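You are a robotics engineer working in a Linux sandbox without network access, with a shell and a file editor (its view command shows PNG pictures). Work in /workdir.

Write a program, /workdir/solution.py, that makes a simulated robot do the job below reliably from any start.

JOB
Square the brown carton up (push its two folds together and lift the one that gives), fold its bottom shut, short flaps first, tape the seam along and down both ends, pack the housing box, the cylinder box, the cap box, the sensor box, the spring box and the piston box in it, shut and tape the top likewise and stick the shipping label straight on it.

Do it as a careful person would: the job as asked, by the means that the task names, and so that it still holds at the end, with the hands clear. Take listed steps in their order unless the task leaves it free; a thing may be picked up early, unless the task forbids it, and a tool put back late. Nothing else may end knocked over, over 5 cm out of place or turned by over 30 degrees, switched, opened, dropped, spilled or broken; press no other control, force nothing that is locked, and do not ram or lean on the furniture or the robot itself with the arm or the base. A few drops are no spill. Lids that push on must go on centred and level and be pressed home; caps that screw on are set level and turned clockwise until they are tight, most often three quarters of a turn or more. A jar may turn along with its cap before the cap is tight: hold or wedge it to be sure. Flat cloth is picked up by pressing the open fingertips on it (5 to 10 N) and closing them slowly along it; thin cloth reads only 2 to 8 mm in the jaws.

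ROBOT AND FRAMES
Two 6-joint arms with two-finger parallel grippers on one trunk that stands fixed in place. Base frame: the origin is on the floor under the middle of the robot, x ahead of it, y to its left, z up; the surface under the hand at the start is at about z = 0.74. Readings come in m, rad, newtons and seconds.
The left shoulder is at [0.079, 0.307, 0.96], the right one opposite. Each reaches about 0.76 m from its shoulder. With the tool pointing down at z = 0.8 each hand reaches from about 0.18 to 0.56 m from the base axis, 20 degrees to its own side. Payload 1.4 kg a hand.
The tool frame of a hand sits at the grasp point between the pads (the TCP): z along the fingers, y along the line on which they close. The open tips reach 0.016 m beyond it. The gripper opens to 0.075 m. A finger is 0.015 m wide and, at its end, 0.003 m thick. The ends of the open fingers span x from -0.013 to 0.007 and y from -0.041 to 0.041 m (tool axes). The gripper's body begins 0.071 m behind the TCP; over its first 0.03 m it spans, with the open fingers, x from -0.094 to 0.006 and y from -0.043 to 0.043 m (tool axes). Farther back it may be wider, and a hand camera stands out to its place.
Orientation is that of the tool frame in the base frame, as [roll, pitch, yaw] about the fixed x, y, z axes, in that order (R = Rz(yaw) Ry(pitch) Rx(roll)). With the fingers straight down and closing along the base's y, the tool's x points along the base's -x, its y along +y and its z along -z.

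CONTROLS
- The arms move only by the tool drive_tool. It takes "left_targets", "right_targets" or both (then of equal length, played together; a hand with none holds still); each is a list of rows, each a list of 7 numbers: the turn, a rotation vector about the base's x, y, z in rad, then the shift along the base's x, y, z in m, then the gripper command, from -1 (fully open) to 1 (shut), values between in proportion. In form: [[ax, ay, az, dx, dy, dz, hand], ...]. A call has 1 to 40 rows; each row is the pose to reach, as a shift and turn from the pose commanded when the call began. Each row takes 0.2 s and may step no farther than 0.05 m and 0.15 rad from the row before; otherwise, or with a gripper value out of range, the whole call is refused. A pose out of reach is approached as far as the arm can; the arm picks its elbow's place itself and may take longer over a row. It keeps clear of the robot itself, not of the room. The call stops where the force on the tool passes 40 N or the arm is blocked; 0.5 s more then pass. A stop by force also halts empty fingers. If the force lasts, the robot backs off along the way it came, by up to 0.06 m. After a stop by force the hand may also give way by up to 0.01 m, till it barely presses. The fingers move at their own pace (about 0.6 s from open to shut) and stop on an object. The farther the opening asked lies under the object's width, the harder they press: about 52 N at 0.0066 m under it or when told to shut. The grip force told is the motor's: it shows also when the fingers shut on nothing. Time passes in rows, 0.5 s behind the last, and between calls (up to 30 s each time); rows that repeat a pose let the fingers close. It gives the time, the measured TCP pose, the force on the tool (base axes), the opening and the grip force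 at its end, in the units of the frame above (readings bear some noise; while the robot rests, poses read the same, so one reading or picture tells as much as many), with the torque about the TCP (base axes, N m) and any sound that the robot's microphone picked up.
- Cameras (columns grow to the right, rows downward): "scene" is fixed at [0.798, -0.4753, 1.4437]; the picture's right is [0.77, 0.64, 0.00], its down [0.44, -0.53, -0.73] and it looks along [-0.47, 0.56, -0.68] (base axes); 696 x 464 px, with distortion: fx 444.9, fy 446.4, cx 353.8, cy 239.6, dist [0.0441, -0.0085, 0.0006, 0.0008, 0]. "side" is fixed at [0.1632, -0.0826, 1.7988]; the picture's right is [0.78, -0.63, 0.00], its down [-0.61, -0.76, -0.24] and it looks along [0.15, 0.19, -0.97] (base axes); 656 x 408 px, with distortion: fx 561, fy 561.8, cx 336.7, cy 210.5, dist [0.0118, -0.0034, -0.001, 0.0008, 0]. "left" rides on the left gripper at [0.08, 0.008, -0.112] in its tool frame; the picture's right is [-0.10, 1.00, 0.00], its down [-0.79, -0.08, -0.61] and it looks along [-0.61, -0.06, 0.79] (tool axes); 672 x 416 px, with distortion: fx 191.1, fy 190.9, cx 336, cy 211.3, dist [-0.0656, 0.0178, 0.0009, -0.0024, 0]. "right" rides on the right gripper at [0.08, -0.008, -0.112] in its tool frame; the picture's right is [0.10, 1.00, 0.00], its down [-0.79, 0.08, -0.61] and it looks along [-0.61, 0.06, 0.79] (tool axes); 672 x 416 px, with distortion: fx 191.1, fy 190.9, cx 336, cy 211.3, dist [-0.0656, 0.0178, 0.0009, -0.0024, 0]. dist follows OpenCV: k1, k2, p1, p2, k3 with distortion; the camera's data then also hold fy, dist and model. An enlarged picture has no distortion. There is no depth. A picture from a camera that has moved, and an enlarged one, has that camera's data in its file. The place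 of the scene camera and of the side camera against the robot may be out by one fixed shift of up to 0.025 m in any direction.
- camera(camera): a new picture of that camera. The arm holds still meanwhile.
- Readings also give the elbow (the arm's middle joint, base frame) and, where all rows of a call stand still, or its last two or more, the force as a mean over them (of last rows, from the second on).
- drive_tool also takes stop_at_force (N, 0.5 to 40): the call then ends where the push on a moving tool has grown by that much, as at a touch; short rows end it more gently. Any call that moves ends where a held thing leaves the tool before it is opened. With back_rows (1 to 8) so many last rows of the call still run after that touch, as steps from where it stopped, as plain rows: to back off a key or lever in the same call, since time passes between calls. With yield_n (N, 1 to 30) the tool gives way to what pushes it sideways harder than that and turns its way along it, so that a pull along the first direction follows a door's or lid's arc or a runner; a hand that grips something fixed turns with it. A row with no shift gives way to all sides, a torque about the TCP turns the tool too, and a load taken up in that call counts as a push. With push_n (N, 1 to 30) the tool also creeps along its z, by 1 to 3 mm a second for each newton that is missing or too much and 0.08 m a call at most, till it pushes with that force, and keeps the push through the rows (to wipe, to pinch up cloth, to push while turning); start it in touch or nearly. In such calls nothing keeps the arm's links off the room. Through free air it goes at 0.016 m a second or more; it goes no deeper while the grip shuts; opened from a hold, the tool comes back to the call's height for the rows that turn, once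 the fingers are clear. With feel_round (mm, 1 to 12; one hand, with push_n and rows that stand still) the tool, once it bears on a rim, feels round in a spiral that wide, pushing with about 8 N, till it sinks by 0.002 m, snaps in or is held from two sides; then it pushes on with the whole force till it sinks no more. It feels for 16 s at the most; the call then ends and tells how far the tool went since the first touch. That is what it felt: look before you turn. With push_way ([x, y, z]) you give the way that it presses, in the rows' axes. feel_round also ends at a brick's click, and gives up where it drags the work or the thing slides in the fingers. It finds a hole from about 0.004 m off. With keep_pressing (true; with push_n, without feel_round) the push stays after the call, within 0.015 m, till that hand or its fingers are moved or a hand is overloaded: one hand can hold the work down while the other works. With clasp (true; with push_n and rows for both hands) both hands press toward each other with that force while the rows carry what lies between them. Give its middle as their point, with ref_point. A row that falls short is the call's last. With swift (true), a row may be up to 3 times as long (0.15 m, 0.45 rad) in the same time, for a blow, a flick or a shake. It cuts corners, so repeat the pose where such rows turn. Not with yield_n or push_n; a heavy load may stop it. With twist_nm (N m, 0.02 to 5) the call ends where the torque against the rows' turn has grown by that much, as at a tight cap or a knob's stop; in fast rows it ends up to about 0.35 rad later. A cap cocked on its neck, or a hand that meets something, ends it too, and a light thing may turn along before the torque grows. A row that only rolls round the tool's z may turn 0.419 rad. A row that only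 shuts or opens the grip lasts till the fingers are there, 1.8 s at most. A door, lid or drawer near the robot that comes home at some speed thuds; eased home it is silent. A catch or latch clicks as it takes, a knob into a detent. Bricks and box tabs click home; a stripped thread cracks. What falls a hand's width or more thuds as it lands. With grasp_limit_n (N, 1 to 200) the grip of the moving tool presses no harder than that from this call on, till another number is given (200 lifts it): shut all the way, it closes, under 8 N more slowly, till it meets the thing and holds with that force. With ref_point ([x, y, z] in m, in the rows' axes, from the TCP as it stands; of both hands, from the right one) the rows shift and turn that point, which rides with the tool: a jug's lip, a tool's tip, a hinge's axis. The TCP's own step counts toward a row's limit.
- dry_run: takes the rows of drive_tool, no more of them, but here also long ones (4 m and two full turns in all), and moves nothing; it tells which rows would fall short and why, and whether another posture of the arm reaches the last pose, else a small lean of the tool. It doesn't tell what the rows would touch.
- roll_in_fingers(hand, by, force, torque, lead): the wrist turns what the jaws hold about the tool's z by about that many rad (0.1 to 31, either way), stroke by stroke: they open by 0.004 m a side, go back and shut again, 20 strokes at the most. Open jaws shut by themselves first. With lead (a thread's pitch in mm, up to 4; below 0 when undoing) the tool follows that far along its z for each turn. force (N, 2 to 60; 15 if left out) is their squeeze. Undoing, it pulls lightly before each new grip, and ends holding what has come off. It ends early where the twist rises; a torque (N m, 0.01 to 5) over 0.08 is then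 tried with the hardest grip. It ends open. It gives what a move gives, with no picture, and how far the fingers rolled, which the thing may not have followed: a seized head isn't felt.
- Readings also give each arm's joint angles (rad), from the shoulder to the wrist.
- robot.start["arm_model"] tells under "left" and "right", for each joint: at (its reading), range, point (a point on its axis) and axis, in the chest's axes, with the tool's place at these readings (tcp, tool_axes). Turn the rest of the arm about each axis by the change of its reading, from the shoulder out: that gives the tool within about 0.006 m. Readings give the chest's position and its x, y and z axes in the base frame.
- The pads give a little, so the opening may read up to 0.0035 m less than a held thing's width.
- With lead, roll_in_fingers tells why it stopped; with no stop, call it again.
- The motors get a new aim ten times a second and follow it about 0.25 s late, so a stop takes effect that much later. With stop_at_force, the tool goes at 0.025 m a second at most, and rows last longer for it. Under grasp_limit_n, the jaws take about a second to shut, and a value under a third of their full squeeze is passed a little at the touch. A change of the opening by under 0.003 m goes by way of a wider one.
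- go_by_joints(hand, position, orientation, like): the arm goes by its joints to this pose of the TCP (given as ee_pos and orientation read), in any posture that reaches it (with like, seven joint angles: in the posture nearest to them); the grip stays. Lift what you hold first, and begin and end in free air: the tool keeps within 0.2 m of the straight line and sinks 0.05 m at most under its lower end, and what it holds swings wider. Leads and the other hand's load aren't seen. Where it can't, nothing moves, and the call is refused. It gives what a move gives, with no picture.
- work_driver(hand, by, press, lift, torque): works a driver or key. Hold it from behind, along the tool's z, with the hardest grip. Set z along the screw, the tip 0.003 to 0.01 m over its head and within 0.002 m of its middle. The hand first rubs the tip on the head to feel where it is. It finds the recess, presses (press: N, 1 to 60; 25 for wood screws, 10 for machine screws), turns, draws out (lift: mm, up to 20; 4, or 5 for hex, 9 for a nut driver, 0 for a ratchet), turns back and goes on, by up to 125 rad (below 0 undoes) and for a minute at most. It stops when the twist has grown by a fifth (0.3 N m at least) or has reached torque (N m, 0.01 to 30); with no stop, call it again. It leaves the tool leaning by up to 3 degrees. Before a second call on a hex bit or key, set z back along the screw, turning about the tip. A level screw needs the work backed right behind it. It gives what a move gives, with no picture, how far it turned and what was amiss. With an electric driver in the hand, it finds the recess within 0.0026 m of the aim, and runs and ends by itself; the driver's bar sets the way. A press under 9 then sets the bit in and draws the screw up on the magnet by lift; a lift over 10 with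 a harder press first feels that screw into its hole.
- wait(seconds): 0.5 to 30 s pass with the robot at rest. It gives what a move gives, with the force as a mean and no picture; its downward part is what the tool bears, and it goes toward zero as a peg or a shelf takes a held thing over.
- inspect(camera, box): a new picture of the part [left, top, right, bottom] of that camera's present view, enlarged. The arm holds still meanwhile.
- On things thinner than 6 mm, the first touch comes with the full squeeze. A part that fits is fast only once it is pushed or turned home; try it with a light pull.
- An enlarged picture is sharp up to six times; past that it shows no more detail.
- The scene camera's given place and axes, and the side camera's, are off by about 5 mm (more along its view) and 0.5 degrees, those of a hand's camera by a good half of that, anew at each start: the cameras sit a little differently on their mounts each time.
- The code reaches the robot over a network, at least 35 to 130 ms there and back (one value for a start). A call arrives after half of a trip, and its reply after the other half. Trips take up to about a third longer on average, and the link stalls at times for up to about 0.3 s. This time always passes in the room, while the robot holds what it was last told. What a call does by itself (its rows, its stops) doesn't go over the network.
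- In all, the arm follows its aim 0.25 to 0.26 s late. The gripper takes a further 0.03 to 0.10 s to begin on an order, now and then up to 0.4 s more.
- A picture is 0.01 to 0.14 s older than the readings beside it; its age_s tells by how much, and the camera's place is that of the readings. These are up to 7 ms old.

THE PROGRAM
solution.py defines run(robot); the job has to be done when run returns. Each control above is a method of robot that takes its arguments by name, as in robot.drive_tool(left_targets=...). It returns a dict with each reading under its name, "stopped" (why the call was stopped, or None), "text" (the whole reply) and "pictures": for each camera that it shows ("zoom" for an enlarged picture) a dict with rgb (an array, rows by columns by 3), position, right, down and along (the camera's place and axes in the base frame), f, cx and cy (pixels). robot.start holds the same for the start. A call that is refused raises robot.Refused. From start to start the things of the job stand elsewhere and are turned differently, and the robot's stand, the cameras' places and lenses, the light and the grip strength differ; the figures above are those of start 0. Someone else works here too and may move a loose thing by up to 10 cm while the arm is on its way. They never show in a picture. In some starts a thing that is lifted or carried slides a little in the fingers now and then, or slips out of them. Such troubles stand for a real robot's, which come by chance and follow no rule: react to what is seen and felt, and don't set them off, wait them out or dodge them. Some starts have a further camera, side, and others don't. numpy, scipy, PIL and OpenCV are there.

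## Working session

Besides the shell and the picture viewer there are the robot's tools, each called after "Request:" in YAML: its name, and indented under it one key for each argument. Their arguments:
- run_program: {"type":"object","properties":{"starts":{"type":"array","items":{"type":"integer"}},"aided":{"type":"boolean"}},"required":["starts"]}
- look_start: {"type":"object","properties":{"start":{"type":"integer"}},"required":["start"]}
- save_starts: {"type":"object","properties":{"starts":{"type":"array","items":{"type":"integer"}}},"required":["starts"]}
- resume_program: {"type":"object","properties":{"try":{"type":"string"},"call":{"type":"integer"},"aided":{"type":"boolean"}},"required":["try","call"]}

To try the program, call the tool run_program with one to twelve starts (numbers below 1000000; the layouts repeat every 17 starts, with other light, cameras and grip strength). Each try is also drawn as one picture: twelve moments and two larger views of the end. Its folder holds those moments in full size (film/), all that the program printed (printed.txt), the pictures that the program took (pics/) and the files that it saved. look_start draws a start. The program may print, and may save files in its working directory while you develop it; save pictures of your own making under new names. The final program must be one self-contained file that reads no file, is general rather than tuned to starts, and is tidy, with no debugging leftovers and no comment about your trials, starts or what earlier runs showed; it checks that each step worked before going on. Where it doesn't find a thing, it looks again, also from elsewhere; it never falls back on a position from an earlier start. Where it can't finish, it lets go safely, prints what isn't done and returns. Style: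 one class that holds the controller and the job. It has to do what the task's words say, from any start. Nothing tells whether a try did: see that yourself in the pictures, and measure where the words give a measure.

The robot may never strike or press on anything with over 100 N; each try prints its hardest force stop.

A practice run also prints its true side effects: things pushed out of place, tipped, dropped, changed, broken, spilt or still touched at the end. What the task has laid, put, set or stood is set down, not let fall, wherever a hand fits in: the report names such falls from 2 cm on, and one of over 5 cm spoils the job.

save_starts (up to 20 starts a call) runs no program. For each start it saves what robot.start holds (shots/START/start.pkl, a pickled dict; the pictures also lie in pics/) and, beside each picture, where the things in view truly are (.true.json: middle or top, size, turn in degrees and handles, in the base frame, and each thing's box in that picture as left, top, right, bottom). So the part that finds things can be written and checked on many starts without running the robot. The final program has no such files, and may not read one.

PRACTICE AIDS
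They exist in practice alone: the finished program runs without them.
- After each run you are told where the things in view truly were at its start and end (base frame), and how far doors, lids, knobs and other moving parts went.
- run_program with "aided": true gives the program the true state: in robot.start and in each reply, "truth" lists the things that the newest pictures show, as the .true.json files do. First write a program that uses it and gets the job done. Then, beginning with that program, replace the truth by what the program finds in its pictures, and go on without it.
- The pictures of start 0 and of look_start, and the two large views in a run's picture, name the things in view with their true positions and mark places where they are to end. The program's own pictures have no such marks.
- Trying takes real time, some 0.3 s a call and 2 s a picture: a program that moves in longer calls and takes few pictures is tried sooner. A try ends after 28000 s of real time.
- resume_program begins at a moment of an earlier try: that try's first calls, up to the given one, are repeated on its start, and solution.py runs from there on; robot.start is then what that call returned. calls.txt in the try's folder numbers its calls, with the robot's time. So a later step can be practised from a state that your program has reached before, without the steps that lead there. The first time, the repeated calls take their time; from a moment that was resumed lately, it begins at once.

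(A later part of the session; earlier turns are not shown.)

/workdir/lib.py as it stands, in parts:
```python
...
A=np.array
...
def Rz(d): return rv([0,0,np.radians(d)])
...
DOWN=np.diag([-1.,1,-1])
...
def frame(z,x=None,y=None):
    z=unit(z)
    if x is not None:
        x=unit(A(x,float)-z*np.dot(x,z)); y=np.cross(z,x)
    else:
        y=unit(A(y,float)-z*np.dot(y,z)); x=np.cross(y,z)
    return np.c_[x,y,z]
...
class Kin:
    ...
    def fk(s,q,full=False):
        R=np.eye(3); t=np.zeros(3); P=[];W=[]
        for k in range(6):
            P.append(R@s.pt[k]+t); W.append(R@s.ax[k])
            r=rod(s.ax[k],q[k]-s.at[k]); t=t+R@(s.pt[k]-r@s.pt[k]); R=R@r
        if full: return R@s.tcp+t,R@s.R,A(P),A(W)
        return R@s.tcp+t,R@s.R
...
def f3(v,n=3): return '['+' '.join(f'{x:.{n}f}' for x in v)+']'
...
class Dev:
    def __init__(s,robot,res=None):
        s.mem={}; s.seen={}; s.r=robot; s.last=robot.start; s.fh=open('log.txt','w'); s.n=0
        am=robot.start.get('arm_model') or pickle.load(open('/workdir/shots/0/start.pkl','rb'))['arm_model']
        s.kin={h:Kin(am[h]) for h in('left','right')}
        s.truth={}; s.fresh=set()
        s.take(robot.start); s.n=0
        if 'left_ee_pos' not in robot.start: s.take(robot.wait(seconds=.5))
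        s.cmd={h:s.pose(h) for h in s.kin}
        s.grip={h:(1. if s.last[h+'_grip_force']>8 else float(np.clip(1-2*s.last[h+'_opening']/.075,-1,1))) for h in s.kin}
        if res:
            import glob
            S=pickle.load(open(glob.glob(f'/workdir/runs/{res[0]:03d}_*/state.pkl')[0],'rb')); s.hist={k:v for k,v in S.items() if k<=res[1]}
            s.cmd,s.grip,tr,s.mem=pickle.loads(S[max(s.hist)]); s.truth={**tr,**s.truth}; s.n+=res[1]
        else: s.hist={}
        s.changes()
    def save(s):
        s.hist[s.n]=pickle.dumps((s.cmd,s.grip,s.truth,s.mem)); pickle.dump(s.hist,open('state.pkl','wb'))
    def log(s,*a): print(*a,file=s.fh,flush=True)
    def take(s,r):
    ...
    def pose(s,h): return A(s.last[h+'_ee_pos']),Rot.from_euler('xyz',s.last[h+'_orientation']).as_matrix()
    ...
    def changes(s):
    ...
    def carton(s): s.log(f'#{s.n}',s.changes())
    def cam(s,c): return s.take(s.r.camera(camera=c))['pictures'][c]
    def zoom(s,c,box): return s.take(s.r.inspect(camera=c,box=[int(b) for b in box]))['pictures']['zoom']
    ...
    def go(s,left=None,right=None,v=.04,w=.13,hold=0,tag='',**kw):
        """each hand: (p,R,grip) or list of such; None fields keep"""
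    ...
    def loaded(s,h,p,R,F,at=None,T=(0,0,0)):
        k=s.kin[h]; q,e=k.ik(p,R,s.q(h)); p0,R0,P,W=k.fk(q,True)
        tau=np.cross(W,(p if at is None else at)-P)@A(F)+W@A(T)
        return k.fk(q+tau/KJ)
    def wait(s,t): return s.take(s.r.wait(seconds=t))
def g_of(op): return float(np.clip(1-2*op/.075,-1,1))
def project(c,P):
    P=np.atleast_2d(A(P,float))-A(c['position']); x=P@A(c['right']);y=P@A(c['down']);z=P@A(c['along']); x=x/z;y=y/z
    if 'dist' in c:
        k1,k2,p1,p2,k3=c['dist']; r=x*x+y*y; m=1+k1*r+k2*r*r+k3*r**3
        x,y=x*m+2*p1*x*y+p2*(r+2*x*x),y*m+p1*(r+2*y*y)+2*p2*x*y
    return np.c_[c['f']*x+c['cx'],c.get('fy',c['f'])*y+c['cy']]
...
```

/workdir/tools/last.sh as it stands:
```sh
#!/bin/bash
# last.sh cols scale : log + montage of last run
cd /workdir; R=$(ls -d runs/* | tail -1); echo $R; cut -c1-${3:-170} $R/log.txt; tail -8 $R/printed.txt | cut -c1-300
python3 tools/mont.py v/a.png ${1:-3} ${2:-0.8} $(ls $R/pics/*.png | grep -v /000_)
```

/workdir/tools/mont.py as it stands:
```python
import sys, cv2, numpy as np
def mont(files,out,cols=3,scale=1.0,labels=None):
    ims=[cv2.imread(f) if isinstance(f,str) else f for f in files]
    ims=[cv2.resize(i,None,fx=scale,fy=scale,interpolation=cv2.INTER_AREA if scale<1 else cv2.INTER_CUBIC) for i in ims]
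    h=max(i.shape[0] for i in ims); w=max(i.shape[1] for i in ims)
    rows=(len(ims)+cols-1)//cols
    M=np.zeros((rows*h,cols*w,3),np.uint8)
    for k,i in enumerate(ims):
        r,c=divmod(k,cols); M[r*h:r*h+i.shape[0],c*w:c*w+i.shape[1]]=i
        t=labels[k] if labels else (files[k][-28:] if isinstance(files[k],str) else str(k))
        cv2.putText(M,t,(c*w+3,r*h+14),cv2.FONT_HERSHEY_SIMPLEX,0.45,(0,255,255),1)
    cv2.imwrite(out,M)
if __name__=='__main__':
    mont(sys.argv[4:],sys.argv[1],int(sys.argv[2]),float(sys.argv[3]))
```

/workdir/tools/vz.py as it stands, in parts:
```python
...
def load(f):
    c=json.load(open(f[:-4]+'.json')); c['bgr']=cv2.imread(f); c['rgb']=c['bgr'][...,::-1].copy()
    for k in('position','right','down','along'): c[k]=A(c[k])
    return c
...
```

```bash
cd /workdir; tools/last.sh 2 1
```

```text
runs/011_start10
#32 rel80 R[339 25 906] e[-2 1 2] F[2 0 2] carton[340 172 743]y-92t0 kw=98.2 lw=81.8 rw=81.8
#33 rel70 R[338 -1 899] e[-2 0 2] F[0 0 0] carton[340 172 742]y-92t0 kw=109 lw=71.2 rw=71.2
#34 rel60 R[337 -25 887] e[-2 0 1] F[0 0 1] kw=120 lw=60.5 rw=60.5
#35 rel50 R[336 -47 870] e[-3 -1 -1] F[-1 0 1] carton[341 173 742]y-92t0 kw=130 lw=49.7 rw=49.7
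#36 rel40 R[339 -64 854] e[0 1 2] F[1 1 0] kw=139 lw=41 rw=41
#37 rel30 R[338 -78 833] e[0 1 2] F[1 1 1] kw=149 lw=30.9 rw=30.9
#38  L[349 322 949] e[0 -1 -2] F[2 -1 -2] R[339 -126 821] e[1 2 0] F[2 1 -1] carton[338 172 742]y-90t0 lw=31.2 rw=31.2
#39 
#40  R[342 50 893] e[1 -1 2] F[-2 -2 0] carton[339 203 742]y-90t0 kw=145 lw=34.6 rw=34.6
#41 
```

View /workdir/v/a.png

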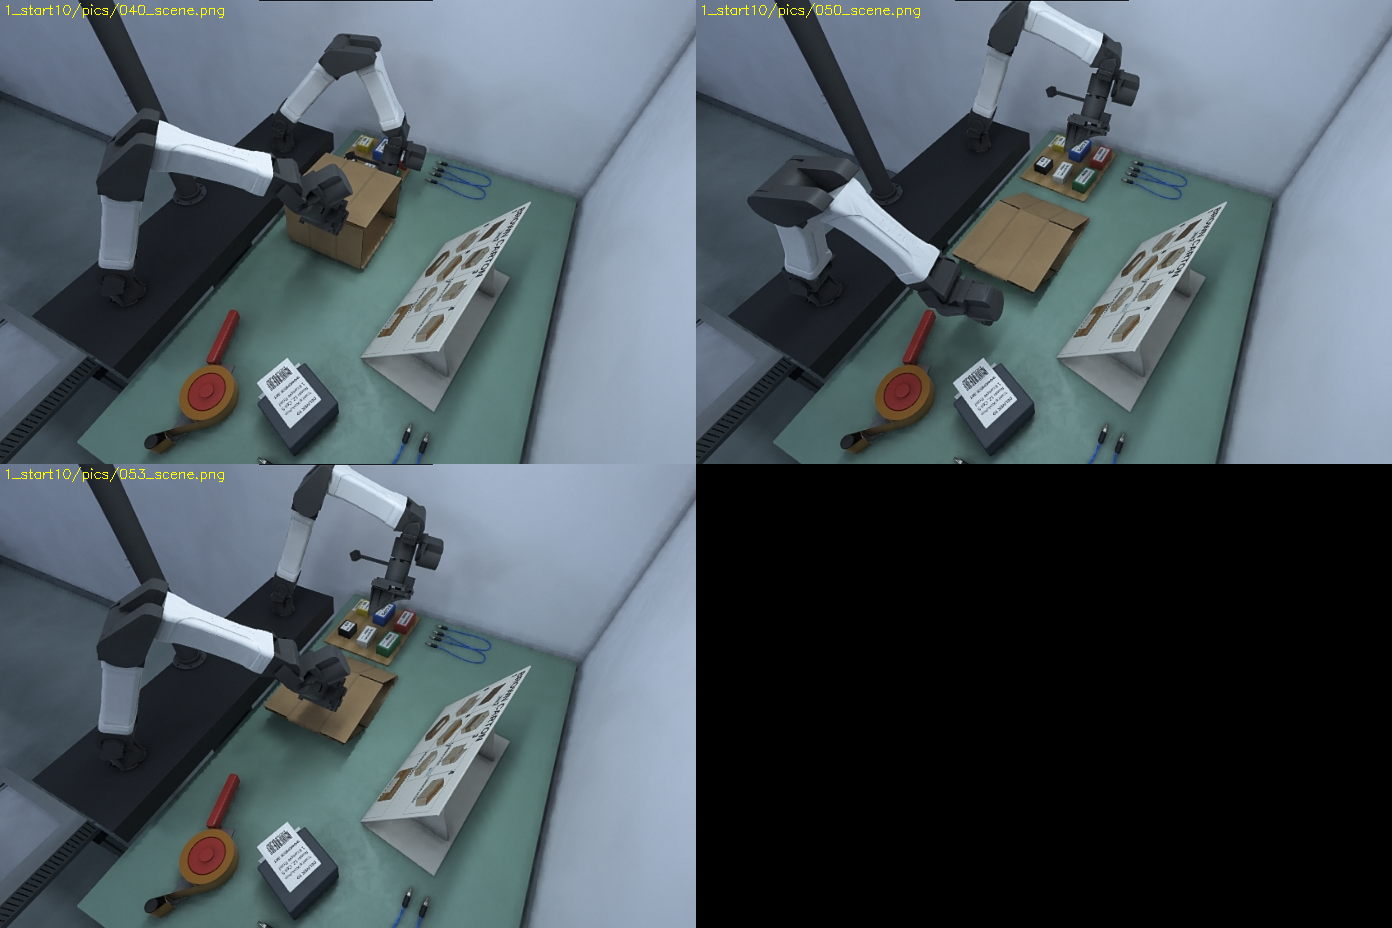

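```bash
cd /workdir; cat > solution.py <<'E'
import sys; sys.path.insert(0,'/workdir')
from lib import *
def run(robot):
    d=Dev(robot,(9,28))
    tip=A([0,0,.016])
    u=Rz(d.truth['brown carton']['yaw'])[:,0]; v=np.cross(Z,u)
    pl,RL=d.pose('left'); pr,RR=d.pose('right')
    B=A(d.truth['brown carton']['centre'])+.112*u; B[2]=.743
    def P(t,r=.15): t=np.radians(t); return B+r*(np.sin(t)*Z+np.cos(t)*u)-RR@tip
    for t in (85,95,105): d.go(right=(P(t,.147)-.008*u,RR),v=.01,tag=f'{t}')
    d.go(left=[(pl+.02*Z-.03*u,RL),(pl+.2*Z-.15*u,RL)])
    for t in (115,125,135,145,155): d.go(right=(P(t,.145)-.003*u,RR),v=.01,tag=f'{t}')
    d.cam('scene');d.carton()
    for t in (140,125,110,100,90,80,70): d.go(right=(P(t,.15+(155-t)*.0003),RR),v=.01,tag=f'rel{t}')
    d.go(right=(P(60,.22),RR),v=.01)
    d.wait(10)
    d.cam('scene');d.carton()
E
```

```text
(no output)
```

Request:
resume_program:
  try: "009_start10"
  call: 28
  aided: true

```text
start 10: the program ran to its end; ended at 66 s after 20 calls; force stops 0; side effects: none; picture: runs/012_start10/film.png
truly, at the start (base frame, m): brown carton middle [0.342, 0.166, 0.742], turned -91.0 degrees; housing box middle [0.381, 0.54, 0.763], turned -89.0 degrees; brown carton inside top [0.303, 0.167, 0.818], turned -91.0 degrees; cylinder box middle [0.379, 0.41, 0.765], turned -94.0 degrees; cap box middle [0.301, 0.542, 0.766], turned -92.0 degrees; sensor box middle [0.299, 0.412, 0.761], turned -88.0 degrees; spring box middle [0.228, 0.543, 0.762], turned -87.0 degrees; piston box middle [0.226, 0.413, 0.763], turned -93.0 degrees; shipping label middle [0.48, -0.303, 0.815], turned -110.0 degrees; brown carton back bottom flap middle [0.255, 0.018, 0.751], turned to 0.0 degrees (shut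 90.0, open 0.0); brown carton back wall middle [0.339, 0.016, 0.751], turned to 178.0 degrees (shut 90.0, open 0.0); brown carton front bottom flap middle [0.259, 0.168, 0.742], turned to 0.1 degrees (shut 90.0, open 0.0); brown carton back top flap middle [0.423, 0.014, 0.751], turned to 0.0 degrees (shut 90.0, open 0.0); brown carton left bottom flap middle [0.263, 0.203, 0.748], turned to 0.0 degrees (shut 90.0, open 0.0); brown carton left wall middle [0.343, 0.201, 0.748], turned to 2.0 degrees (shut 90.0, open 0.0); brown carton front top flap middle [0.426, 0.164, 0.742], turned to 0.1 degrees (shut 90.0, open 0.0)
truly, at the end (base frame, m): brown carton middle [0.337, 0.198, 0.742], turned -93.0 degrees; housing box middle [0.381, 0.541, 0.763], turned -89.0 degrees; brown carton inside top [0.297, 0.2, 0.818], turned -93.0 degrees; cylinder box middle [0.379, 0.415, 0.765], turned -93.0 degrees; cap box middle [0.301, 0.542, 0.766], turned -92.0 degrees; sensor box middle [0.299, 0.412, 0.761], turned -88.0 degrees; spring box middle [0.228, 0.544, 0.762], turned -87.0 degrees; piston box middle [0.226, 0.414, 0.763], turned -93.0 degrees; shipping label middle [0.48, -0.303, 0.815], turned -110.0 degrees; brown carton left wall middle [0.343, 0.308, 0.819], turned to 88.4 degrees (shut 90.0, open 0.0); brown carton left top flap middle [0.422, 0.303, 0.819], turned to 1.2 degrees (shut 90.0, open 0.0); brown carton right wall middle [0.331, 0.085, 0.819], turned to 88.4 degrees (shut 90.0, open 0.0); brown carton left bottom flap middle [0.263, 0.312, 0.819], turned to 0.6 degrees (shut 90.0, open 0.0); brown carton right top flap middle [0.411, 0.081, 0.818], turned to -0.0 degrees (shut 90.0, open 0.0); order board middle [0.295, 0.474, 0.744], turned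 -91.0 degrees; brown carton right bottom flap middle [0.251, 0.089, 0.818], turned to -0.0 degrees (shut 90.0, open 0.0)
truly, parts that move: brown carton back bottom flap turns from 90 (shut) to 0 (open) degrees: 0 at the start, 0 to 0.1 on the way, 0.1 at the end; brown carton back wall turns from 90 (shut) to 0 (open) degrees: 178 at the start, 45 to 178 on the way, 91.6 at the end; brown carton front bottom flap turns from 90 (shut) to 0 (open) degrees: 0.1 at the start, 0.1 to 0.1 on the way, 0.1 at the end; brown carton back top flap turns from 90 (shut) to 0 (open) degrees: 0 at the start, 0 to 0.1 on the way, 0.1 at the end; brown carton left bottom flap turns from 90 (shut) to 0 (open) degrees: 0 at the start, 0 to 0.6 on the way, 0.6 at the end; brown carton left wall turns from 90 (shut) to 0 (open) degrees: 2 at the start, 2 to 135 on the way, 88.4 at the end; brown carton front top flap turns from 90 (shut) to 0 (open) degrees: 0.1 at the start, 0.1 to 0.1 on the way, 0.1 at the end; brown carton right wall turns from 90 (shut) to 0 (open) degrees: 2 at the start, 2 to 135 on the way, 88.4 at the end
```

```bash
cd /workdir; tools/last.sh 2 1
```

```text
runs/012_start10
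#29 85 R[339 43 908] e[-1 -3 5] F[-2 -4 2] carton[341 172 743]y-92t1 kw=91.7 lw=88.3 rw=88.3
#30 95 R[340 69 907] e[0 -2 4] F[-3 -4 1] kw=81.2 lw=98.8 rw=98.8
#31 105 R[340 88 898] e[-1 -9 0] F[-4 -5 0] carton[338 152 747]y-93t2 kw=64.7 lw=115 rw=115
#32  L[350 430 936] e[-2 -12 -15] F[-2 -2 0] carton[337 155 742]y-93t0 kw=67.8 lw=112 rw=112
   !! ['left hand out of reach, approached as far as the arm can: row 8 (row 8: joint 4 at its end (1 is at the shoulder); short by 0.019 m and 0.0 rad)']
#33 115 R[341 114 894] e[0 -2 6] F[0 0 3] carton[338 171 742]y-92t0 kw=63.5 lw=116 rw=116
#34 125 R[341 137 881] e[0 0 6] F[-3 -4 1] kw=53.4 rw=127
#35 135 R[343 156 867] e[1 0 8] F[-8 -9 2] carton[339 173 742]y-92t0 kw=45 rw=135
#36 145 R[348 180 866] e[5 7 27] F[-2 -3 4] carton[344 198 742]y-92t0
#37 155 R[353 200 864] e[10 15 47] F[-3 -7 8] carton[349 218 742]y-92t0 lw=135 cylinder[379 415 765]y-93t0 housing[381 541 763]y-89t0 piston[226 414 763]y-93t0 spring[228
#38 
#39 rel140 R[344 182 867] e[2 12 12] F[3 4 0] carton[337 201 742]y-93t0 kw=45.1
#40 rel125 R[342 148 891] e[0 6 4] F[2 2 2] carton[337 198 742]y-93t0 kw=59.8 lw=120 rw=120
#41 rel110 R[342 108 907] e[1 2 -3] F[2 2 0] kw=76.3 lw=104 rw=104
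#42 rel100 R[342 82 918] e[2 2 -3] F[3 2 0] kw=90.7 lw=89.3 rw=89.3
#43 rel90 R[341 54 924] e[1 3 -2] F[5 5 0] kw=91.6 lw=88.4 rw=88.4
#44 rel80 R[340 23 924] e[1 2 -2] F[3 3 -1] ltf=1.2
#45 rel70 R[338 -8 919] e[0 2 -2] F[1 0 0] lbf=0.6
#46  R[339 -58 945] e[1 1 -1] F[2 1 -1] 
#48 
```

```bash
cd /workdir
cat > tools/s1.py <<'E'
import sys; sys.path.insert(0,'/workdir/tools')
from vz import *
am=pickle.load(open('/workdir/shots/0/start.pkl','rb'))['arm_model']
RNG=A([[-2.583,3.019],[-1.536,2.059],[.035,3.054],[-1.536,1.536],[.035,3.107],[-2.059,2.059]])
def aik(h,p,R):
    """closed form; returns q, margin(rad)"""
    sg=1 if h=='right' else -1
    w=p-R@A([.0441,0,.1663]); dx,dy=w[0]-.06,w[1]+.3*sg
    az=np.arctan2(dy,dx); e=A([np.cos(az),np.sin(az),0]); n=A([-e[1],e[0],0])
    z=R[:,2]; lat=np.arcsin(np.clip(z@n,-1,1)); pit=np.arctan2(-z[2],z@e)
    if pit<-1.5: pit+=2*np.pi
    r=np.hypot(dx,dy)-.02-.074*np.cos(pit); hh=w[2]-.96+.074*np.sin(pit)
    a,b=.264,np.hypot(.245,.06); D=np.hypot(r,hh)
    c=(D*D-a*a-b*b)/(2*a*b); el=np.arccos(np.clip(c,-1,1))
    q2=np.arctan2(r,hh)-np.arctan2(b*np.sin(el),a+b*np.cos(el)); q3=el+np.arctan2(.06,.245)
    q4=pit-(q2+q3-np.pi/2)
    x0=-np.sin(pit)*e-np.cos(pit)*Z
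    q6=np.arctan2(np.cross(x0,R[:,0])@z,x0@R[:,0])
    q=A([sg*az,q2,q3,q4,np.pi/2-sg*lat,sg*q6])
    return q,min(np.min(q-RNG[:,0]),np.min(RNG[:,1]-q),(a+b-D)*8)
if __name__=='__main__':
    for h in('left','right'):
        k=Kin(am[h]); q=A([.3,.5,1.9,.4,1.1,-.7]); print(aik(h,*k.fk(q)))
    rol=A([.139,-.051,0])
    for sx in(1,-1):
      for phi in(-20,0,20,35):
        f=np.radians(phi); Rg=frame([np.sin(f),0,-np.cos(f)],x=[sx,0,0]); pg=A([-.045 if sx>0 else -.07,-.0175,-.005])
        out=[]
        for al in range(-180,180,20):
            t=Rz(al)[:,0]; ms=[]
            for c in([.33,.1],[.4,0],[.42,-.15]):
                m=9
                for top in(.835,.91):
                    for s,dz,tilt in((-.125,-.035,90),(-.11,.012,85),(0,.012,60),(.125,-.035,35),(.125,-.035,60)):
                        a=np.radians(tilt); gx=-t*np.cos(a)-Z*np.sin(a); gy=-t*np.sin(a)+Z*np.cos(a); G=np.c_[gx,gy,np.cross(gx,gy)]
                        m=min(m,aik('right',A([*c,top+dz])+s*t+G@(pg-rol),G@Rg)[1])
                ms.append(m)
            if max(ms)>0: out.append(f'{al}:{f3(ms,1)}')
        print(sx,phi,*out)
E
python3 tools/s1.py
```

```text
(array([ 0.30015154,  0.49992871,  1.89999722,  0.39992374,  1.10014405,
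       -0.69972241]), np.float64(1.0651440482030046))
(array([ 0.30001829,  0.49979354,  1.89981512,  0.40043598,  1.09988656,
       -0.69986928]), np.float64(1.0648865616979173))
1 -20
1 0 80:[-1.0 -0.4 0.1] 100:[-0.5 0.2 0.3] 120:[0.3 0.4 0.2] 140:[0.5 0.2 -0.1] 160:[0.2 -0.1 -2.0]
1 20 -180:[0.2 -0.0 -0.7] 100:[-1.6 -0.6 0.3] 120:[-0.5 0.4 0.4] 140:[0.4 0.6 0.4] 160:[0.7 0.5 -0.1]
1 35 120:[-1.3 -0.3 0.4] 140:[-0.1 0.4 0.5] 160:[0.3 0.2 0.0]
-1 -20
-1 0
-1 20
-1 35
```

```bash
cd /workdir
python3 - <<'E'
s=open('/workdir/tools/s1.py').read()
i=s.index('RNG='); j=s.index("if __name__")
open('/workdir/lib.py','a').write(s[i:j]+'''
ROL=A([.139,-.051,0])
def gunR(t,tilt):
    a=np.radians(tilt); gx=-t*np.cos(a)-Z*np.sin(a); gy=-t*np.sin(a)+Z*np.cos(a); return np.c_[gx,gy,np.cross(gx,gy)]
def zo(d,cam,P,half):
    c=d.mem[cam]; u,v=project(c,P)[0]; H,W=c['shape']
    s=half*c['f']/np.dot(A(P)-c['position'],c['along'])
    return d.zoom(cam,[max(0,u-s*1.5),max(0,v-s),min(W,u+s*1.5),min(H,v+s)])
''')
s=open('/workdir/lib.py').read()
s=s.replace("        s.changes()\n","""        s.changes()
        for k,c in robot.start.get('pictures',{}).items():
            if k in('scene','side'): s.mem[k]={**{a:b for a,b in c.items() if a!='rgb'},'shape':c['rgb'].shape[:2]}
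""",1)
open('/workdir/lib.py','w').write(s)
E
cat > solution.py <<'E'
import sys; sys.path.insert(0,'/workdir')
from lib import *
def run(robot):
    d=Dev(robot)
    c=A(d.truth['brown carton back wall']['centre'])
    d.go(right=([.3,-.35,.95],Rz(60)@DOWN,g_of(.06)))
    d.cam('right'); g=d.truth['red tape gun']; G=Rz(g['yaw']); o=A(g['centre']); d.log(g)
    f=np.radians(20); Rg=frame([np.sin(f),0,-np.cos(f)],x=[1,0,0]); pg=A([-.045,-.0175,-.005])
    p=o+G@pg
    d.go(right=[(p+.08*Z,G@Rg),(p,)],v=.02)
    d.go(right=(p,None,1),hold=3)
    d.go(right=(p+.15*Z,),v=.02,hold=3); d.log(d.last['right_wrist_torque'])
    t=Rz(140)[:,0]
    def P(s,z,tilt): G=gunR(t,tilt); return (c+s*t+(z+.0135)*Z+G@(pg-ROL),G@Rg)
    n=np.cross(t,Z); RL=frame(-Z-.5*Y,x=-X); pl=c+[.07,.16,.016]
    d.go(right=[(p+.27*Z,),P(-.08,.08,70)],left=[(pl+.1*Z,RL,1),(pl-.012*Z,)],hold=3)
    zo(d,'scene',c+.15*Z,.22); d.carton(); d.cam('right')
    for z in(.03,.015,0,-.01): d.go(right=P(-.08,z,70),v=.01,hold=2,tag=f'z{z}')
    zo(d,'scene',c+.05*Z,.12)
    for s in(-.06,-.04,-.0,.04): d.go(right=P(s,-.01,70),v=.01,hold=2,tag=f's{s}')
    zo(d,'scene',c+.05*Z,.12)
    d.mem.update(c=c,pg=pg,Rg=Rg); d.save()
E
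```

```text
(no output)
```

Request:
run_program:
  starts: [10]
  aided: true

```text
start 10: the program ran to its end; ended at 28 s after 18 calls; force stops 0; side effects: pk carton left top is still touched; pk gun is still touched; picture: runs/013_start10/film.png
truly, at the start (base frame, m): brown carton middle [0.342, 0.166, 0.742], turned -91.0 degrees; housing box middle [0.381, 0.54, 0.763], turned -89.0 degrees; brown carton inside top [0.303, 0.167, 0.818], turned -91.0 degrees; cylinder box middle [0.379, 0.41, 0.765], turned -94.0 degrees; cap box middle [0.301, 0.542, 0.766], turned -92.0 degrees; sensor box middle [0.299, 0.412, 0.761], turned -88.0 degrees; spring box middle [0.228, 0.543, 0.762], turned -87.0 degrees; piston box middle [0.226, 0.413, 0.763], turned -93.0 degrees; shipping label middle [0.48, -0.303, 0.815], turned -110.0 degrees; brown carton back bottom flap middle [0.255, 0.018, 0.751], turned to 0.0 degrees (shut 90.0, open 0.0); brown carton back wall middle [0.339, 0.016, 0.751], turned to 178.0 degrees (shut 90.0, open 0.0); brown carton front bottom flap middle [0.259, 0.168, 0.742], turned to 0.1 degrees (shut 90.0, open 0.0); brown carton back top flap middle [0.423, 0.014, 0.751], turned to 0.0 degrees (shut 90.0, open 0.0); brown carton left bottom flap middle [0.263, 0.203, 0.748], turned to 0.0 degrees (shut 90.0, open 0.0); brown carton left wall middle [0.343, 0.201, 0.748], turned to 2.0 degrees (shut 90.0, open 0.0); brown carton front top flap middle [0.426, 0.164, 0.742], turned to 0.1 degrees (shut 90.0, open 0.0)
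truly, at the end (base frame, m): brown carton middle [0.343, 0.166, 0.742], turned -91.0 degrees; housing box middle [0.381, 0.54, 0.763], turned -89.0 degrees; brown carton inside top [0.303, 0.167, 0.818], turned -91.0 degrees; cylinder box middle [0.379, 0.41, 0.765], turned -94.0 degrees; cap box middle [0.301, 0.542, 0.766], turned -92.0 degrees; sensor box middle [0.299, 0.412, 0.761], turned -88.0 degrees; spring box middle [0.228, 0.543, 0.762], turned -87.0 degrees; piston box middle [0.226, 0.413, 0.763], turned -93.0 degrees; shipping label middle [0.48, -0.303, 0.815], turned -110.0 degrees; brown carton left top flap middle [0.423, 0.199, 0.748], turned to 0.3 degrees (shut 90.0, open 0.0); brown carton front top flap middle [0.426, 0.163, 0.742], turned to 0.0 degrees (shut 90.0, open 0.0); brown carton left wall middle [0.343, 0.201, 0.748], turned to 2.0 degrees (shut 90.0, open 0.0); red tape gun middle [0.311, 0.049, 0.915], turned -26.0 degrees; brown carton left bottom flap middle [0.264, 0.203, 0.748], turned to 0.0 degrees (shut 90.0, open 0.0); brown carton front bottom flap middle [0.259, 0.168, 0.742], turned to 0.1 degrees (shut 90.0, open 0.0); brown carton back top flap middle [0.423, 0.014, 0.751], turned to 0.4 degrees (shut 90.0, open 0.0)
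truly, parts that move: brown carton back bottom flap turns from 90 (shut) to 0 (open) degrees: 0 at the start, 0 to 0 on the way, 0 at the end; brown carton back wall turns from 90 (shut) to 0 (open) degrees: 178 at the start, 178 to 178 on the way, 178 at the end; brown carton front bottom flap turns from 90 (shut) to 0 (open) degrees: 0.1 at the start, 0.1 to 0.1 on the way, 0.1 at the end; brown carton back top flap turns from 90 (shut) to 0 (open) degrees: 0 at the start, 0 to 0.4 on the way, 0.4 at the end; brown carton left bottom flap turns from 90 (shut) to 0 (open) degrees: 0 at the start, 0 to 0 on the way, 0 at the end; brown carton left wall turns from 90 (shut) to 0 (open) degrees: 2 at the start, 2 to 2 on the way, 2 at the end; brown carton front top flap turns from 90 (shut) to 0 (open) degrees: 0.1 at the start, -0 to 0.1 on the way, 0 at the end; brown carton left top flap turns from 90 (shut) to 0 (open) degrees: 0.4 at the start, 0.3 to 0.4 on the way, 0.3 at the end
```

```bash
cd /workdir; tools/last.sh 3 .9
```

```text
runs/013_start10
#1  R[300 -351 949] e[0 -1 -1] F[0 1 0] 
{'name': 'red tape gun', 'centre': [0.306, -0.344, 0.769], 'size': [0.307, 0.125, 0.058], 'yaw': -74.0, 'tilt': 0, 'foot_top_z': [0.74, 0.798], 'handles': [[0.264, -0.259
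#3  R[277 -304 766] e[0 2 2] F[2 -2 3] 
#4  R[277 -305 766] e[0 1 1] F[1 0 1] op22.1 gun[304 -345 770]y-76t2
#5  R[272 -300 903] e[-5 6 -11] F[0 0 -5] op21.5 gun[298 -340 904]y-76t4
[0.21, 0.08, 0.01]
#6  L[411 177 763] e[2 1 8] F[-2 1 4] R[368 -18 998] e[-12 -7 -31] F[0 0 -4] op21.5 gun[381 -39 962]y-53t86
#7 
#9 z0.03 R[367 -19 951] e[-13 -8 -28] F[0 0 -2] op21.5 gun[381 -39 916]y-52t87
#10 z0.015 R[372 -15 950] e[-7 -4 -14] F[0 0 0] op21.5 gun[387 -33 915]y-42t89
#11 z0 R[377 -11 949] e[-2 0 1] F[-2 0 0] op21.5 gun[393 -28 915]y-32t93
#12 z-0.01 R[381 -8 949] e[1 4 10] F[0 0 3] op21.5 gun[398 -24 915]y-27t95
#14 s-0.06 R[369 2 949] e[5 0 10] F[2 1 2] op21.5 carton[343 166 742]y-91t0 gun[388 -17 915]y-29t95
#15 s-0.04 R[352 15 949] e[4 1 10] F[1 0 2] op21.5 gun[371 -4 915]y-28t95
#16 s-0.0 R[322 41 950] e[4 1 11] F[0 -2 1] op21.5 gun[341 23 915]y-27t95
#17 s0.04 R[293 67 950] e[6 1 11] F[0 -3 1] op21.5 gun[311 49 915]y-26t95
```

View /workdir/v/a.png

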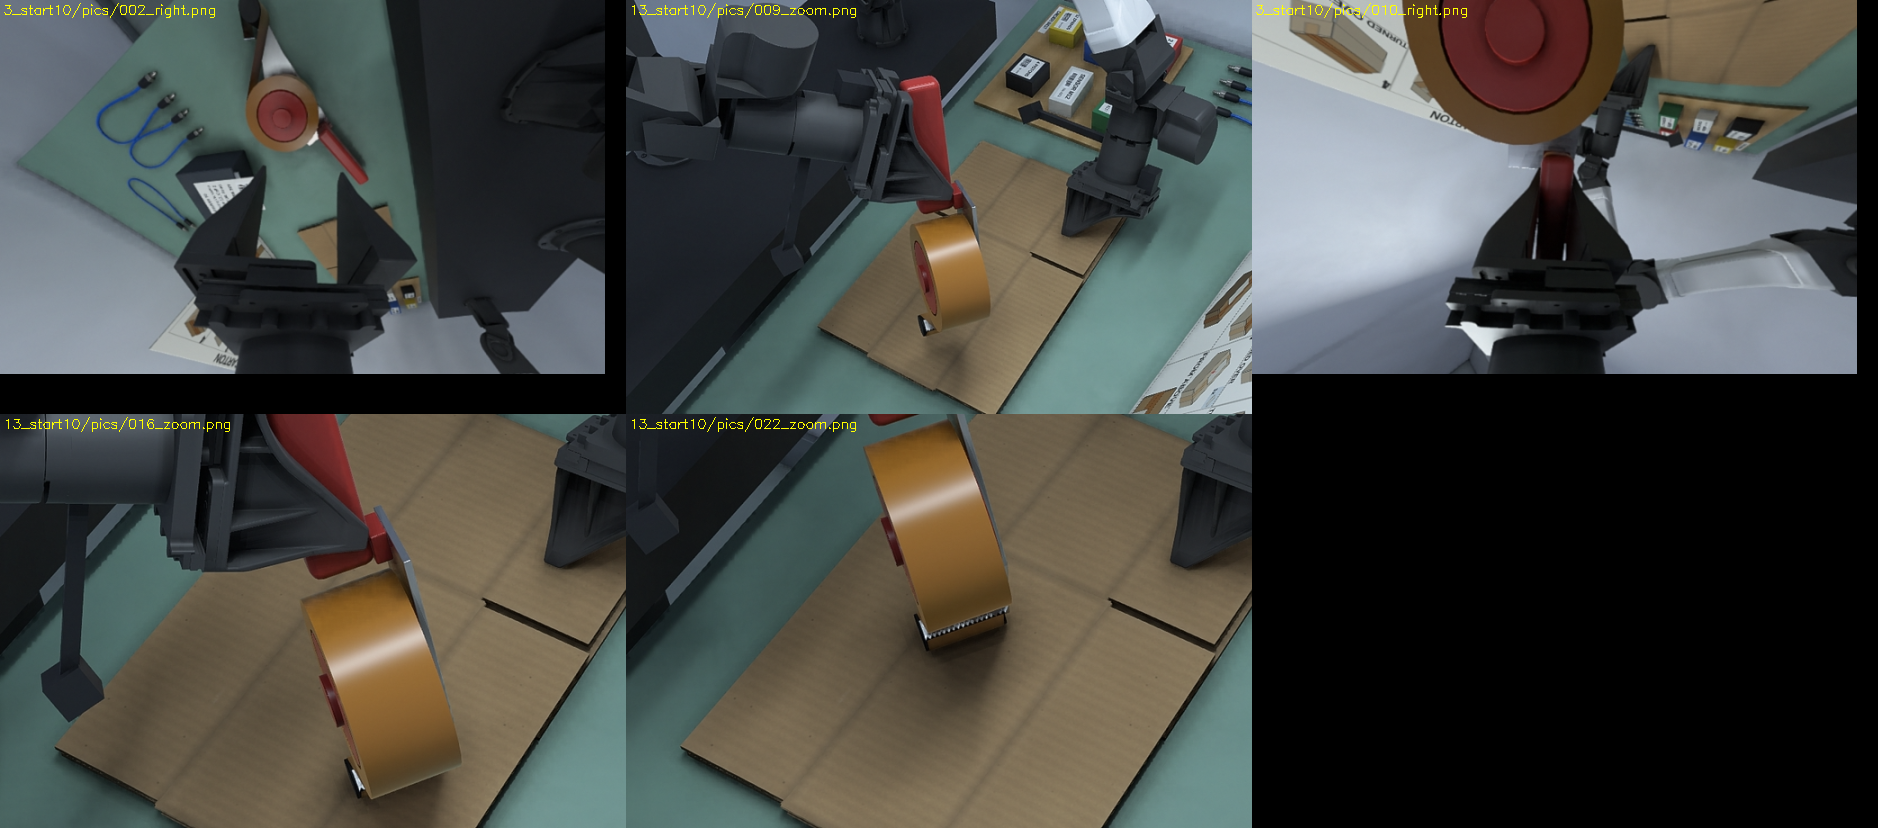

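```bash
cd /workdir; cat > solution.py <<'E'
import sys; sys.path.insert(0,'/workdir')
from lib import *
def run(robot):
    d=Dev(robot,(13,18)); c,pg,Rg=(d.mem[k] for k in('c','pg','Rg'))
    t=Rz(140)[:,0]
    def P(s,z,tilt,F=0):
        G=gunR(t,tilt); r=c+s*t+(z+.0155)*Z; p=r+G@(pg-ROL); cm=r+G@(A([.01,0,0])-ROL)
        return d.loaded('right',p,G@Rg,(4-F)*Z,r,np.cross(cm-r,4*Z))
    for tilt in (70,40,105):
        d.go(right=[(d.pose('right')[0]+.03*Z,),P(-.08,.02,tilt)],v=.02)
        d.go(right=P(-.08,0,tilt,5),v=.01,hold=2)
        d.go(right=P(-.08,0,tilt,12),v=.01,hold=5)
        for s in(-.07,-.05,-.02): d.go(right=P(s,0,tilt,12),v=.004,hold=2,tag=f's{s}')
        zo(d,'scene',c+.02*Z-.05*t,.08)
E
```

```text
(no output)
```

Request:
resume_program:
  try: "013_start10"
  call: 18
  aided: true

```text
start 10: the program ran to its end; ended at 70 s after 21 calls; force stops 0; side effects: pk carton left top is still touched; pk gun is still touched; picture: runs/014_start10/film.png
truly, at the start (base frame, m): brown carton middle [0.342, 0.166, 0.742], turned -91.0 degrees; housing box middle [0.381, 0.54, 0.763], turned -89.0 degrees; brown carton inside top [0.303, 0.167, 0.818], turned -91.0 degrees; cylinder box middle [0.379, 0.41, 0.765], turned -94.0 degrees; cap box middle [0.301, 0.542, 0.766], turned -92.0 degrees; sensor box middle [0.299, 0.412, 0.761], turned -88.0 degrees; spring box middle [0.228, 0.543, 0.762], turned -87.0 degrees; piston box middle [0.226, 0.413, 0.763], turned -93.0 degrees; shipping label middle [0.48, -0.303, 0.815], turned -110.0 degrees; brown carton back bottom flap middle [0.255, 0.018, 0.751], turned to 0.0 degrees (shut 90.0, open 0.0); brown carton back wall middle [0.339, 0.016, 0.751], turned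 to 178.0 degrees (shut 90.0, open 0.0); brown carton front bottom flap middle [0.259, 0.168, 0.742], turned to 0.1 degrees (shut 90.0, open 0.0); brown carton back top flap middle [0.423, 0.014, 0.751], turned to 0.0 degrees (shut 90.0, open 0.0); brown carton left bottom flap middle [0.263, 0.203, 0.748], turned to 0.0 degrees (shut 90.0, open 0.0); brown carton left wall middle [0.343, 0.201, 0.748], turned to 2.0 degrees (shut 90.0, open 0.0); brown carton front top flap middle [0.426, 0.164, 0.742], turned to 0.1 degrees (shut 90.0, open 0.0)
truly, at the end (base frame, m): brown carton middle [0.344, 0.166, 0.745], turned -92.0 degrees; housing box middle [0.381, 0.54, 0.763], turned -89.0 degrees; brown carton inside top [0.305, 0.165, 0.821], turned -92.0 degrees; cylinder box middle [0.379, 0.41, 0.765], turned -94.0 degrees; cap box middle [0.301, 0.542, 0.766], turned -92.0 degrees; sensor box middle [0.299, 0.412, 0.761], turned -88.0 degrees; spring box middle [0.228, 0.543, 0.762], turned -87.0 degrees; piston box middle [0.226, 0.413, 0.763], turned -93.0 degrees; shipping label middle [0.48, -0.303, 0.815], turned -110.0 degrees; brown carton left top flap middle [0.426, 0.197, 0.752], turned to 0.4 degrees (shut 90.0, open 0.0); brown carton front top flap middle [0.428, 0.162, 0.745], turned to 0.0 degrees (shut 90.0, open 0.0); red tape gun middle [0.426, -0.054, 0.887], turned 128.0 degrees; brown carton left wall middle [0.346, 0.201, 0.752], turned to 2.0 degrees (shut 90.0, open 0.0); brown carton left bottom flap middle [0.266, 0.204, 0.752], turned to 0.0 degrees (shut 90.0, open 0.0); brown carton front bottom flap middle [0.261, 0.169, 0.745], turned to 0.1 degrees (shut 90.0, open 0.0); brown carton back top flap middle [0.422, 0.012, 0.749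], turned to 0.3 degrees (shut 90.0, open 0.0)
truly, parts that move: brown carton back bottom flap turns from 90 (shut) to 0 (open) degrees: 0 at the start, 0 to 0 on the way, 0 at the end; brown carton back wall turns from 90 (shut) to 0 (open) degrees: 178 at the start, 178 to 178 on the way, 178 at the end; brown carton front bottom flap turns from 90 (shut) to 0 (open) degrees: 0.1 at the start, 0.1 to 0.1 on the way, 0.1 at the end; brown carton back top flap turns from 90 (shut) to 0 (open) degrees: 0 at the start, 0 to 0.4 on the way, 0.3 at the end; brown carton left bottom flap turns from 90 (shut) to 0 (open) degrees: 0 at the start, 0 to 0 on the way, 0 at the end; brown carton left wall turns from 90 (shut) to 0 (open) degrees: 2 at the start, 2 to 2 on the way, 2 at the end; brown carton front top flap turns from 90 (shut) to 0 (open) degrees: 0.1 at the start, -0 to 0.1 on the way, 0 at the end; brown carton left top flap turns from 90 (shut) to 0 (open) degrees: 0.4 at the start, 0.3 to 0.4 on the way, 0.4 at the end
```

```bash
cd /workdir; tools/last.sh 2 .8
```

```text
runs/014_start10
#19  R[378 -12 967] e[-12 -9 -40] F[0 1 -5] op21.7 gun[393 -30 932]y-36t92
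#20  R[377 -13 949] e[1 1 6] F[-1 0 3] op21.7 gun[393 -30 915]y-34t92
#21  R[376 -13 944] e[27 23 59] F[-1 -1 7] op21.7 carton[344 166 746]y-92t2 gun[394 -31 912]y-35t92
#22 s-0.07 R[373 -10 944] e[30 20 58] F[1 -1 8] op21.7 gun[392 -30 912]y-37t92
#23 s-0.05 R[361 -2 943] e[31 16 56] F[1 -1 6] op21.7 carton[344 166 745]y-92t2 gun[380 -23 912]y-39t91
#24 s-0.02 R[338 16 944] e[28 15 55] F[1 -3 8] op21.7 gun[357 -5 913]y-39t91
#26  R[312 46 932] e[-5 -4 -24] F[0 0 -2] op21.7 carton[344 166 742]y-92t0 gun[340 17 915]y-37t93
#27  R[312 46 912] e[2 0 6] F[0 -1 4] op21.7 carton[344 166 744]y-92t1 gun[340 16 896]y-37t93
#28  R[312 46 910] e[14 10 43] F[0 0 7] op21.7 carton[344 166 745]y-92t2 gun[340 16 895]y-37t93
#29 s-0.07 R[307 50 908] e[16 6 40] F[1 -1 7] op21.7 gun[336 18 894]y-38t93
#30 s-0.05 R[292 57 905] e[16 -2 34] F[1 -1 9] op21.7 gun[321 24 891]y-40t92
#31 s-0.02 R[271 72 904] e[16 -9 29] F[0 -2 8] op21.7 gun[299 38 890]y-41t91
#33  R[462 -84 954] e[-12 -6 -31] F[-3 0 -3] op21.7 carton[344 166 742]y-92t0 gun[461 -84 908]y131t92
#34  R[462 -85 930] e[-6 1 -4] F[0 0 2] op21.7 carton[344 166 744]y-92t1 gun[461 -87 885]y134t91
#35  R[463 -87 927] e[8 12 33] F[-1 0 7] op21.7 gun[461 -88 884]y134t91
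#36 s-0.07 R[461 -84 927] e[14 9 34] F[2 -1 8] op21.7 carton[344 166 745]y-92t2 gun[460 -86 885]y132t91
#37 s-0.05 R[450 -73 929] e[20 8 38] F[2 -2 7] op21.7 gun[451 -75 887]y128t92
#38 s-0.02 R[426 -52 929] e[20 12 41] F[2 -1 7] op21.7 gun[426 -54 887]y128t92
```

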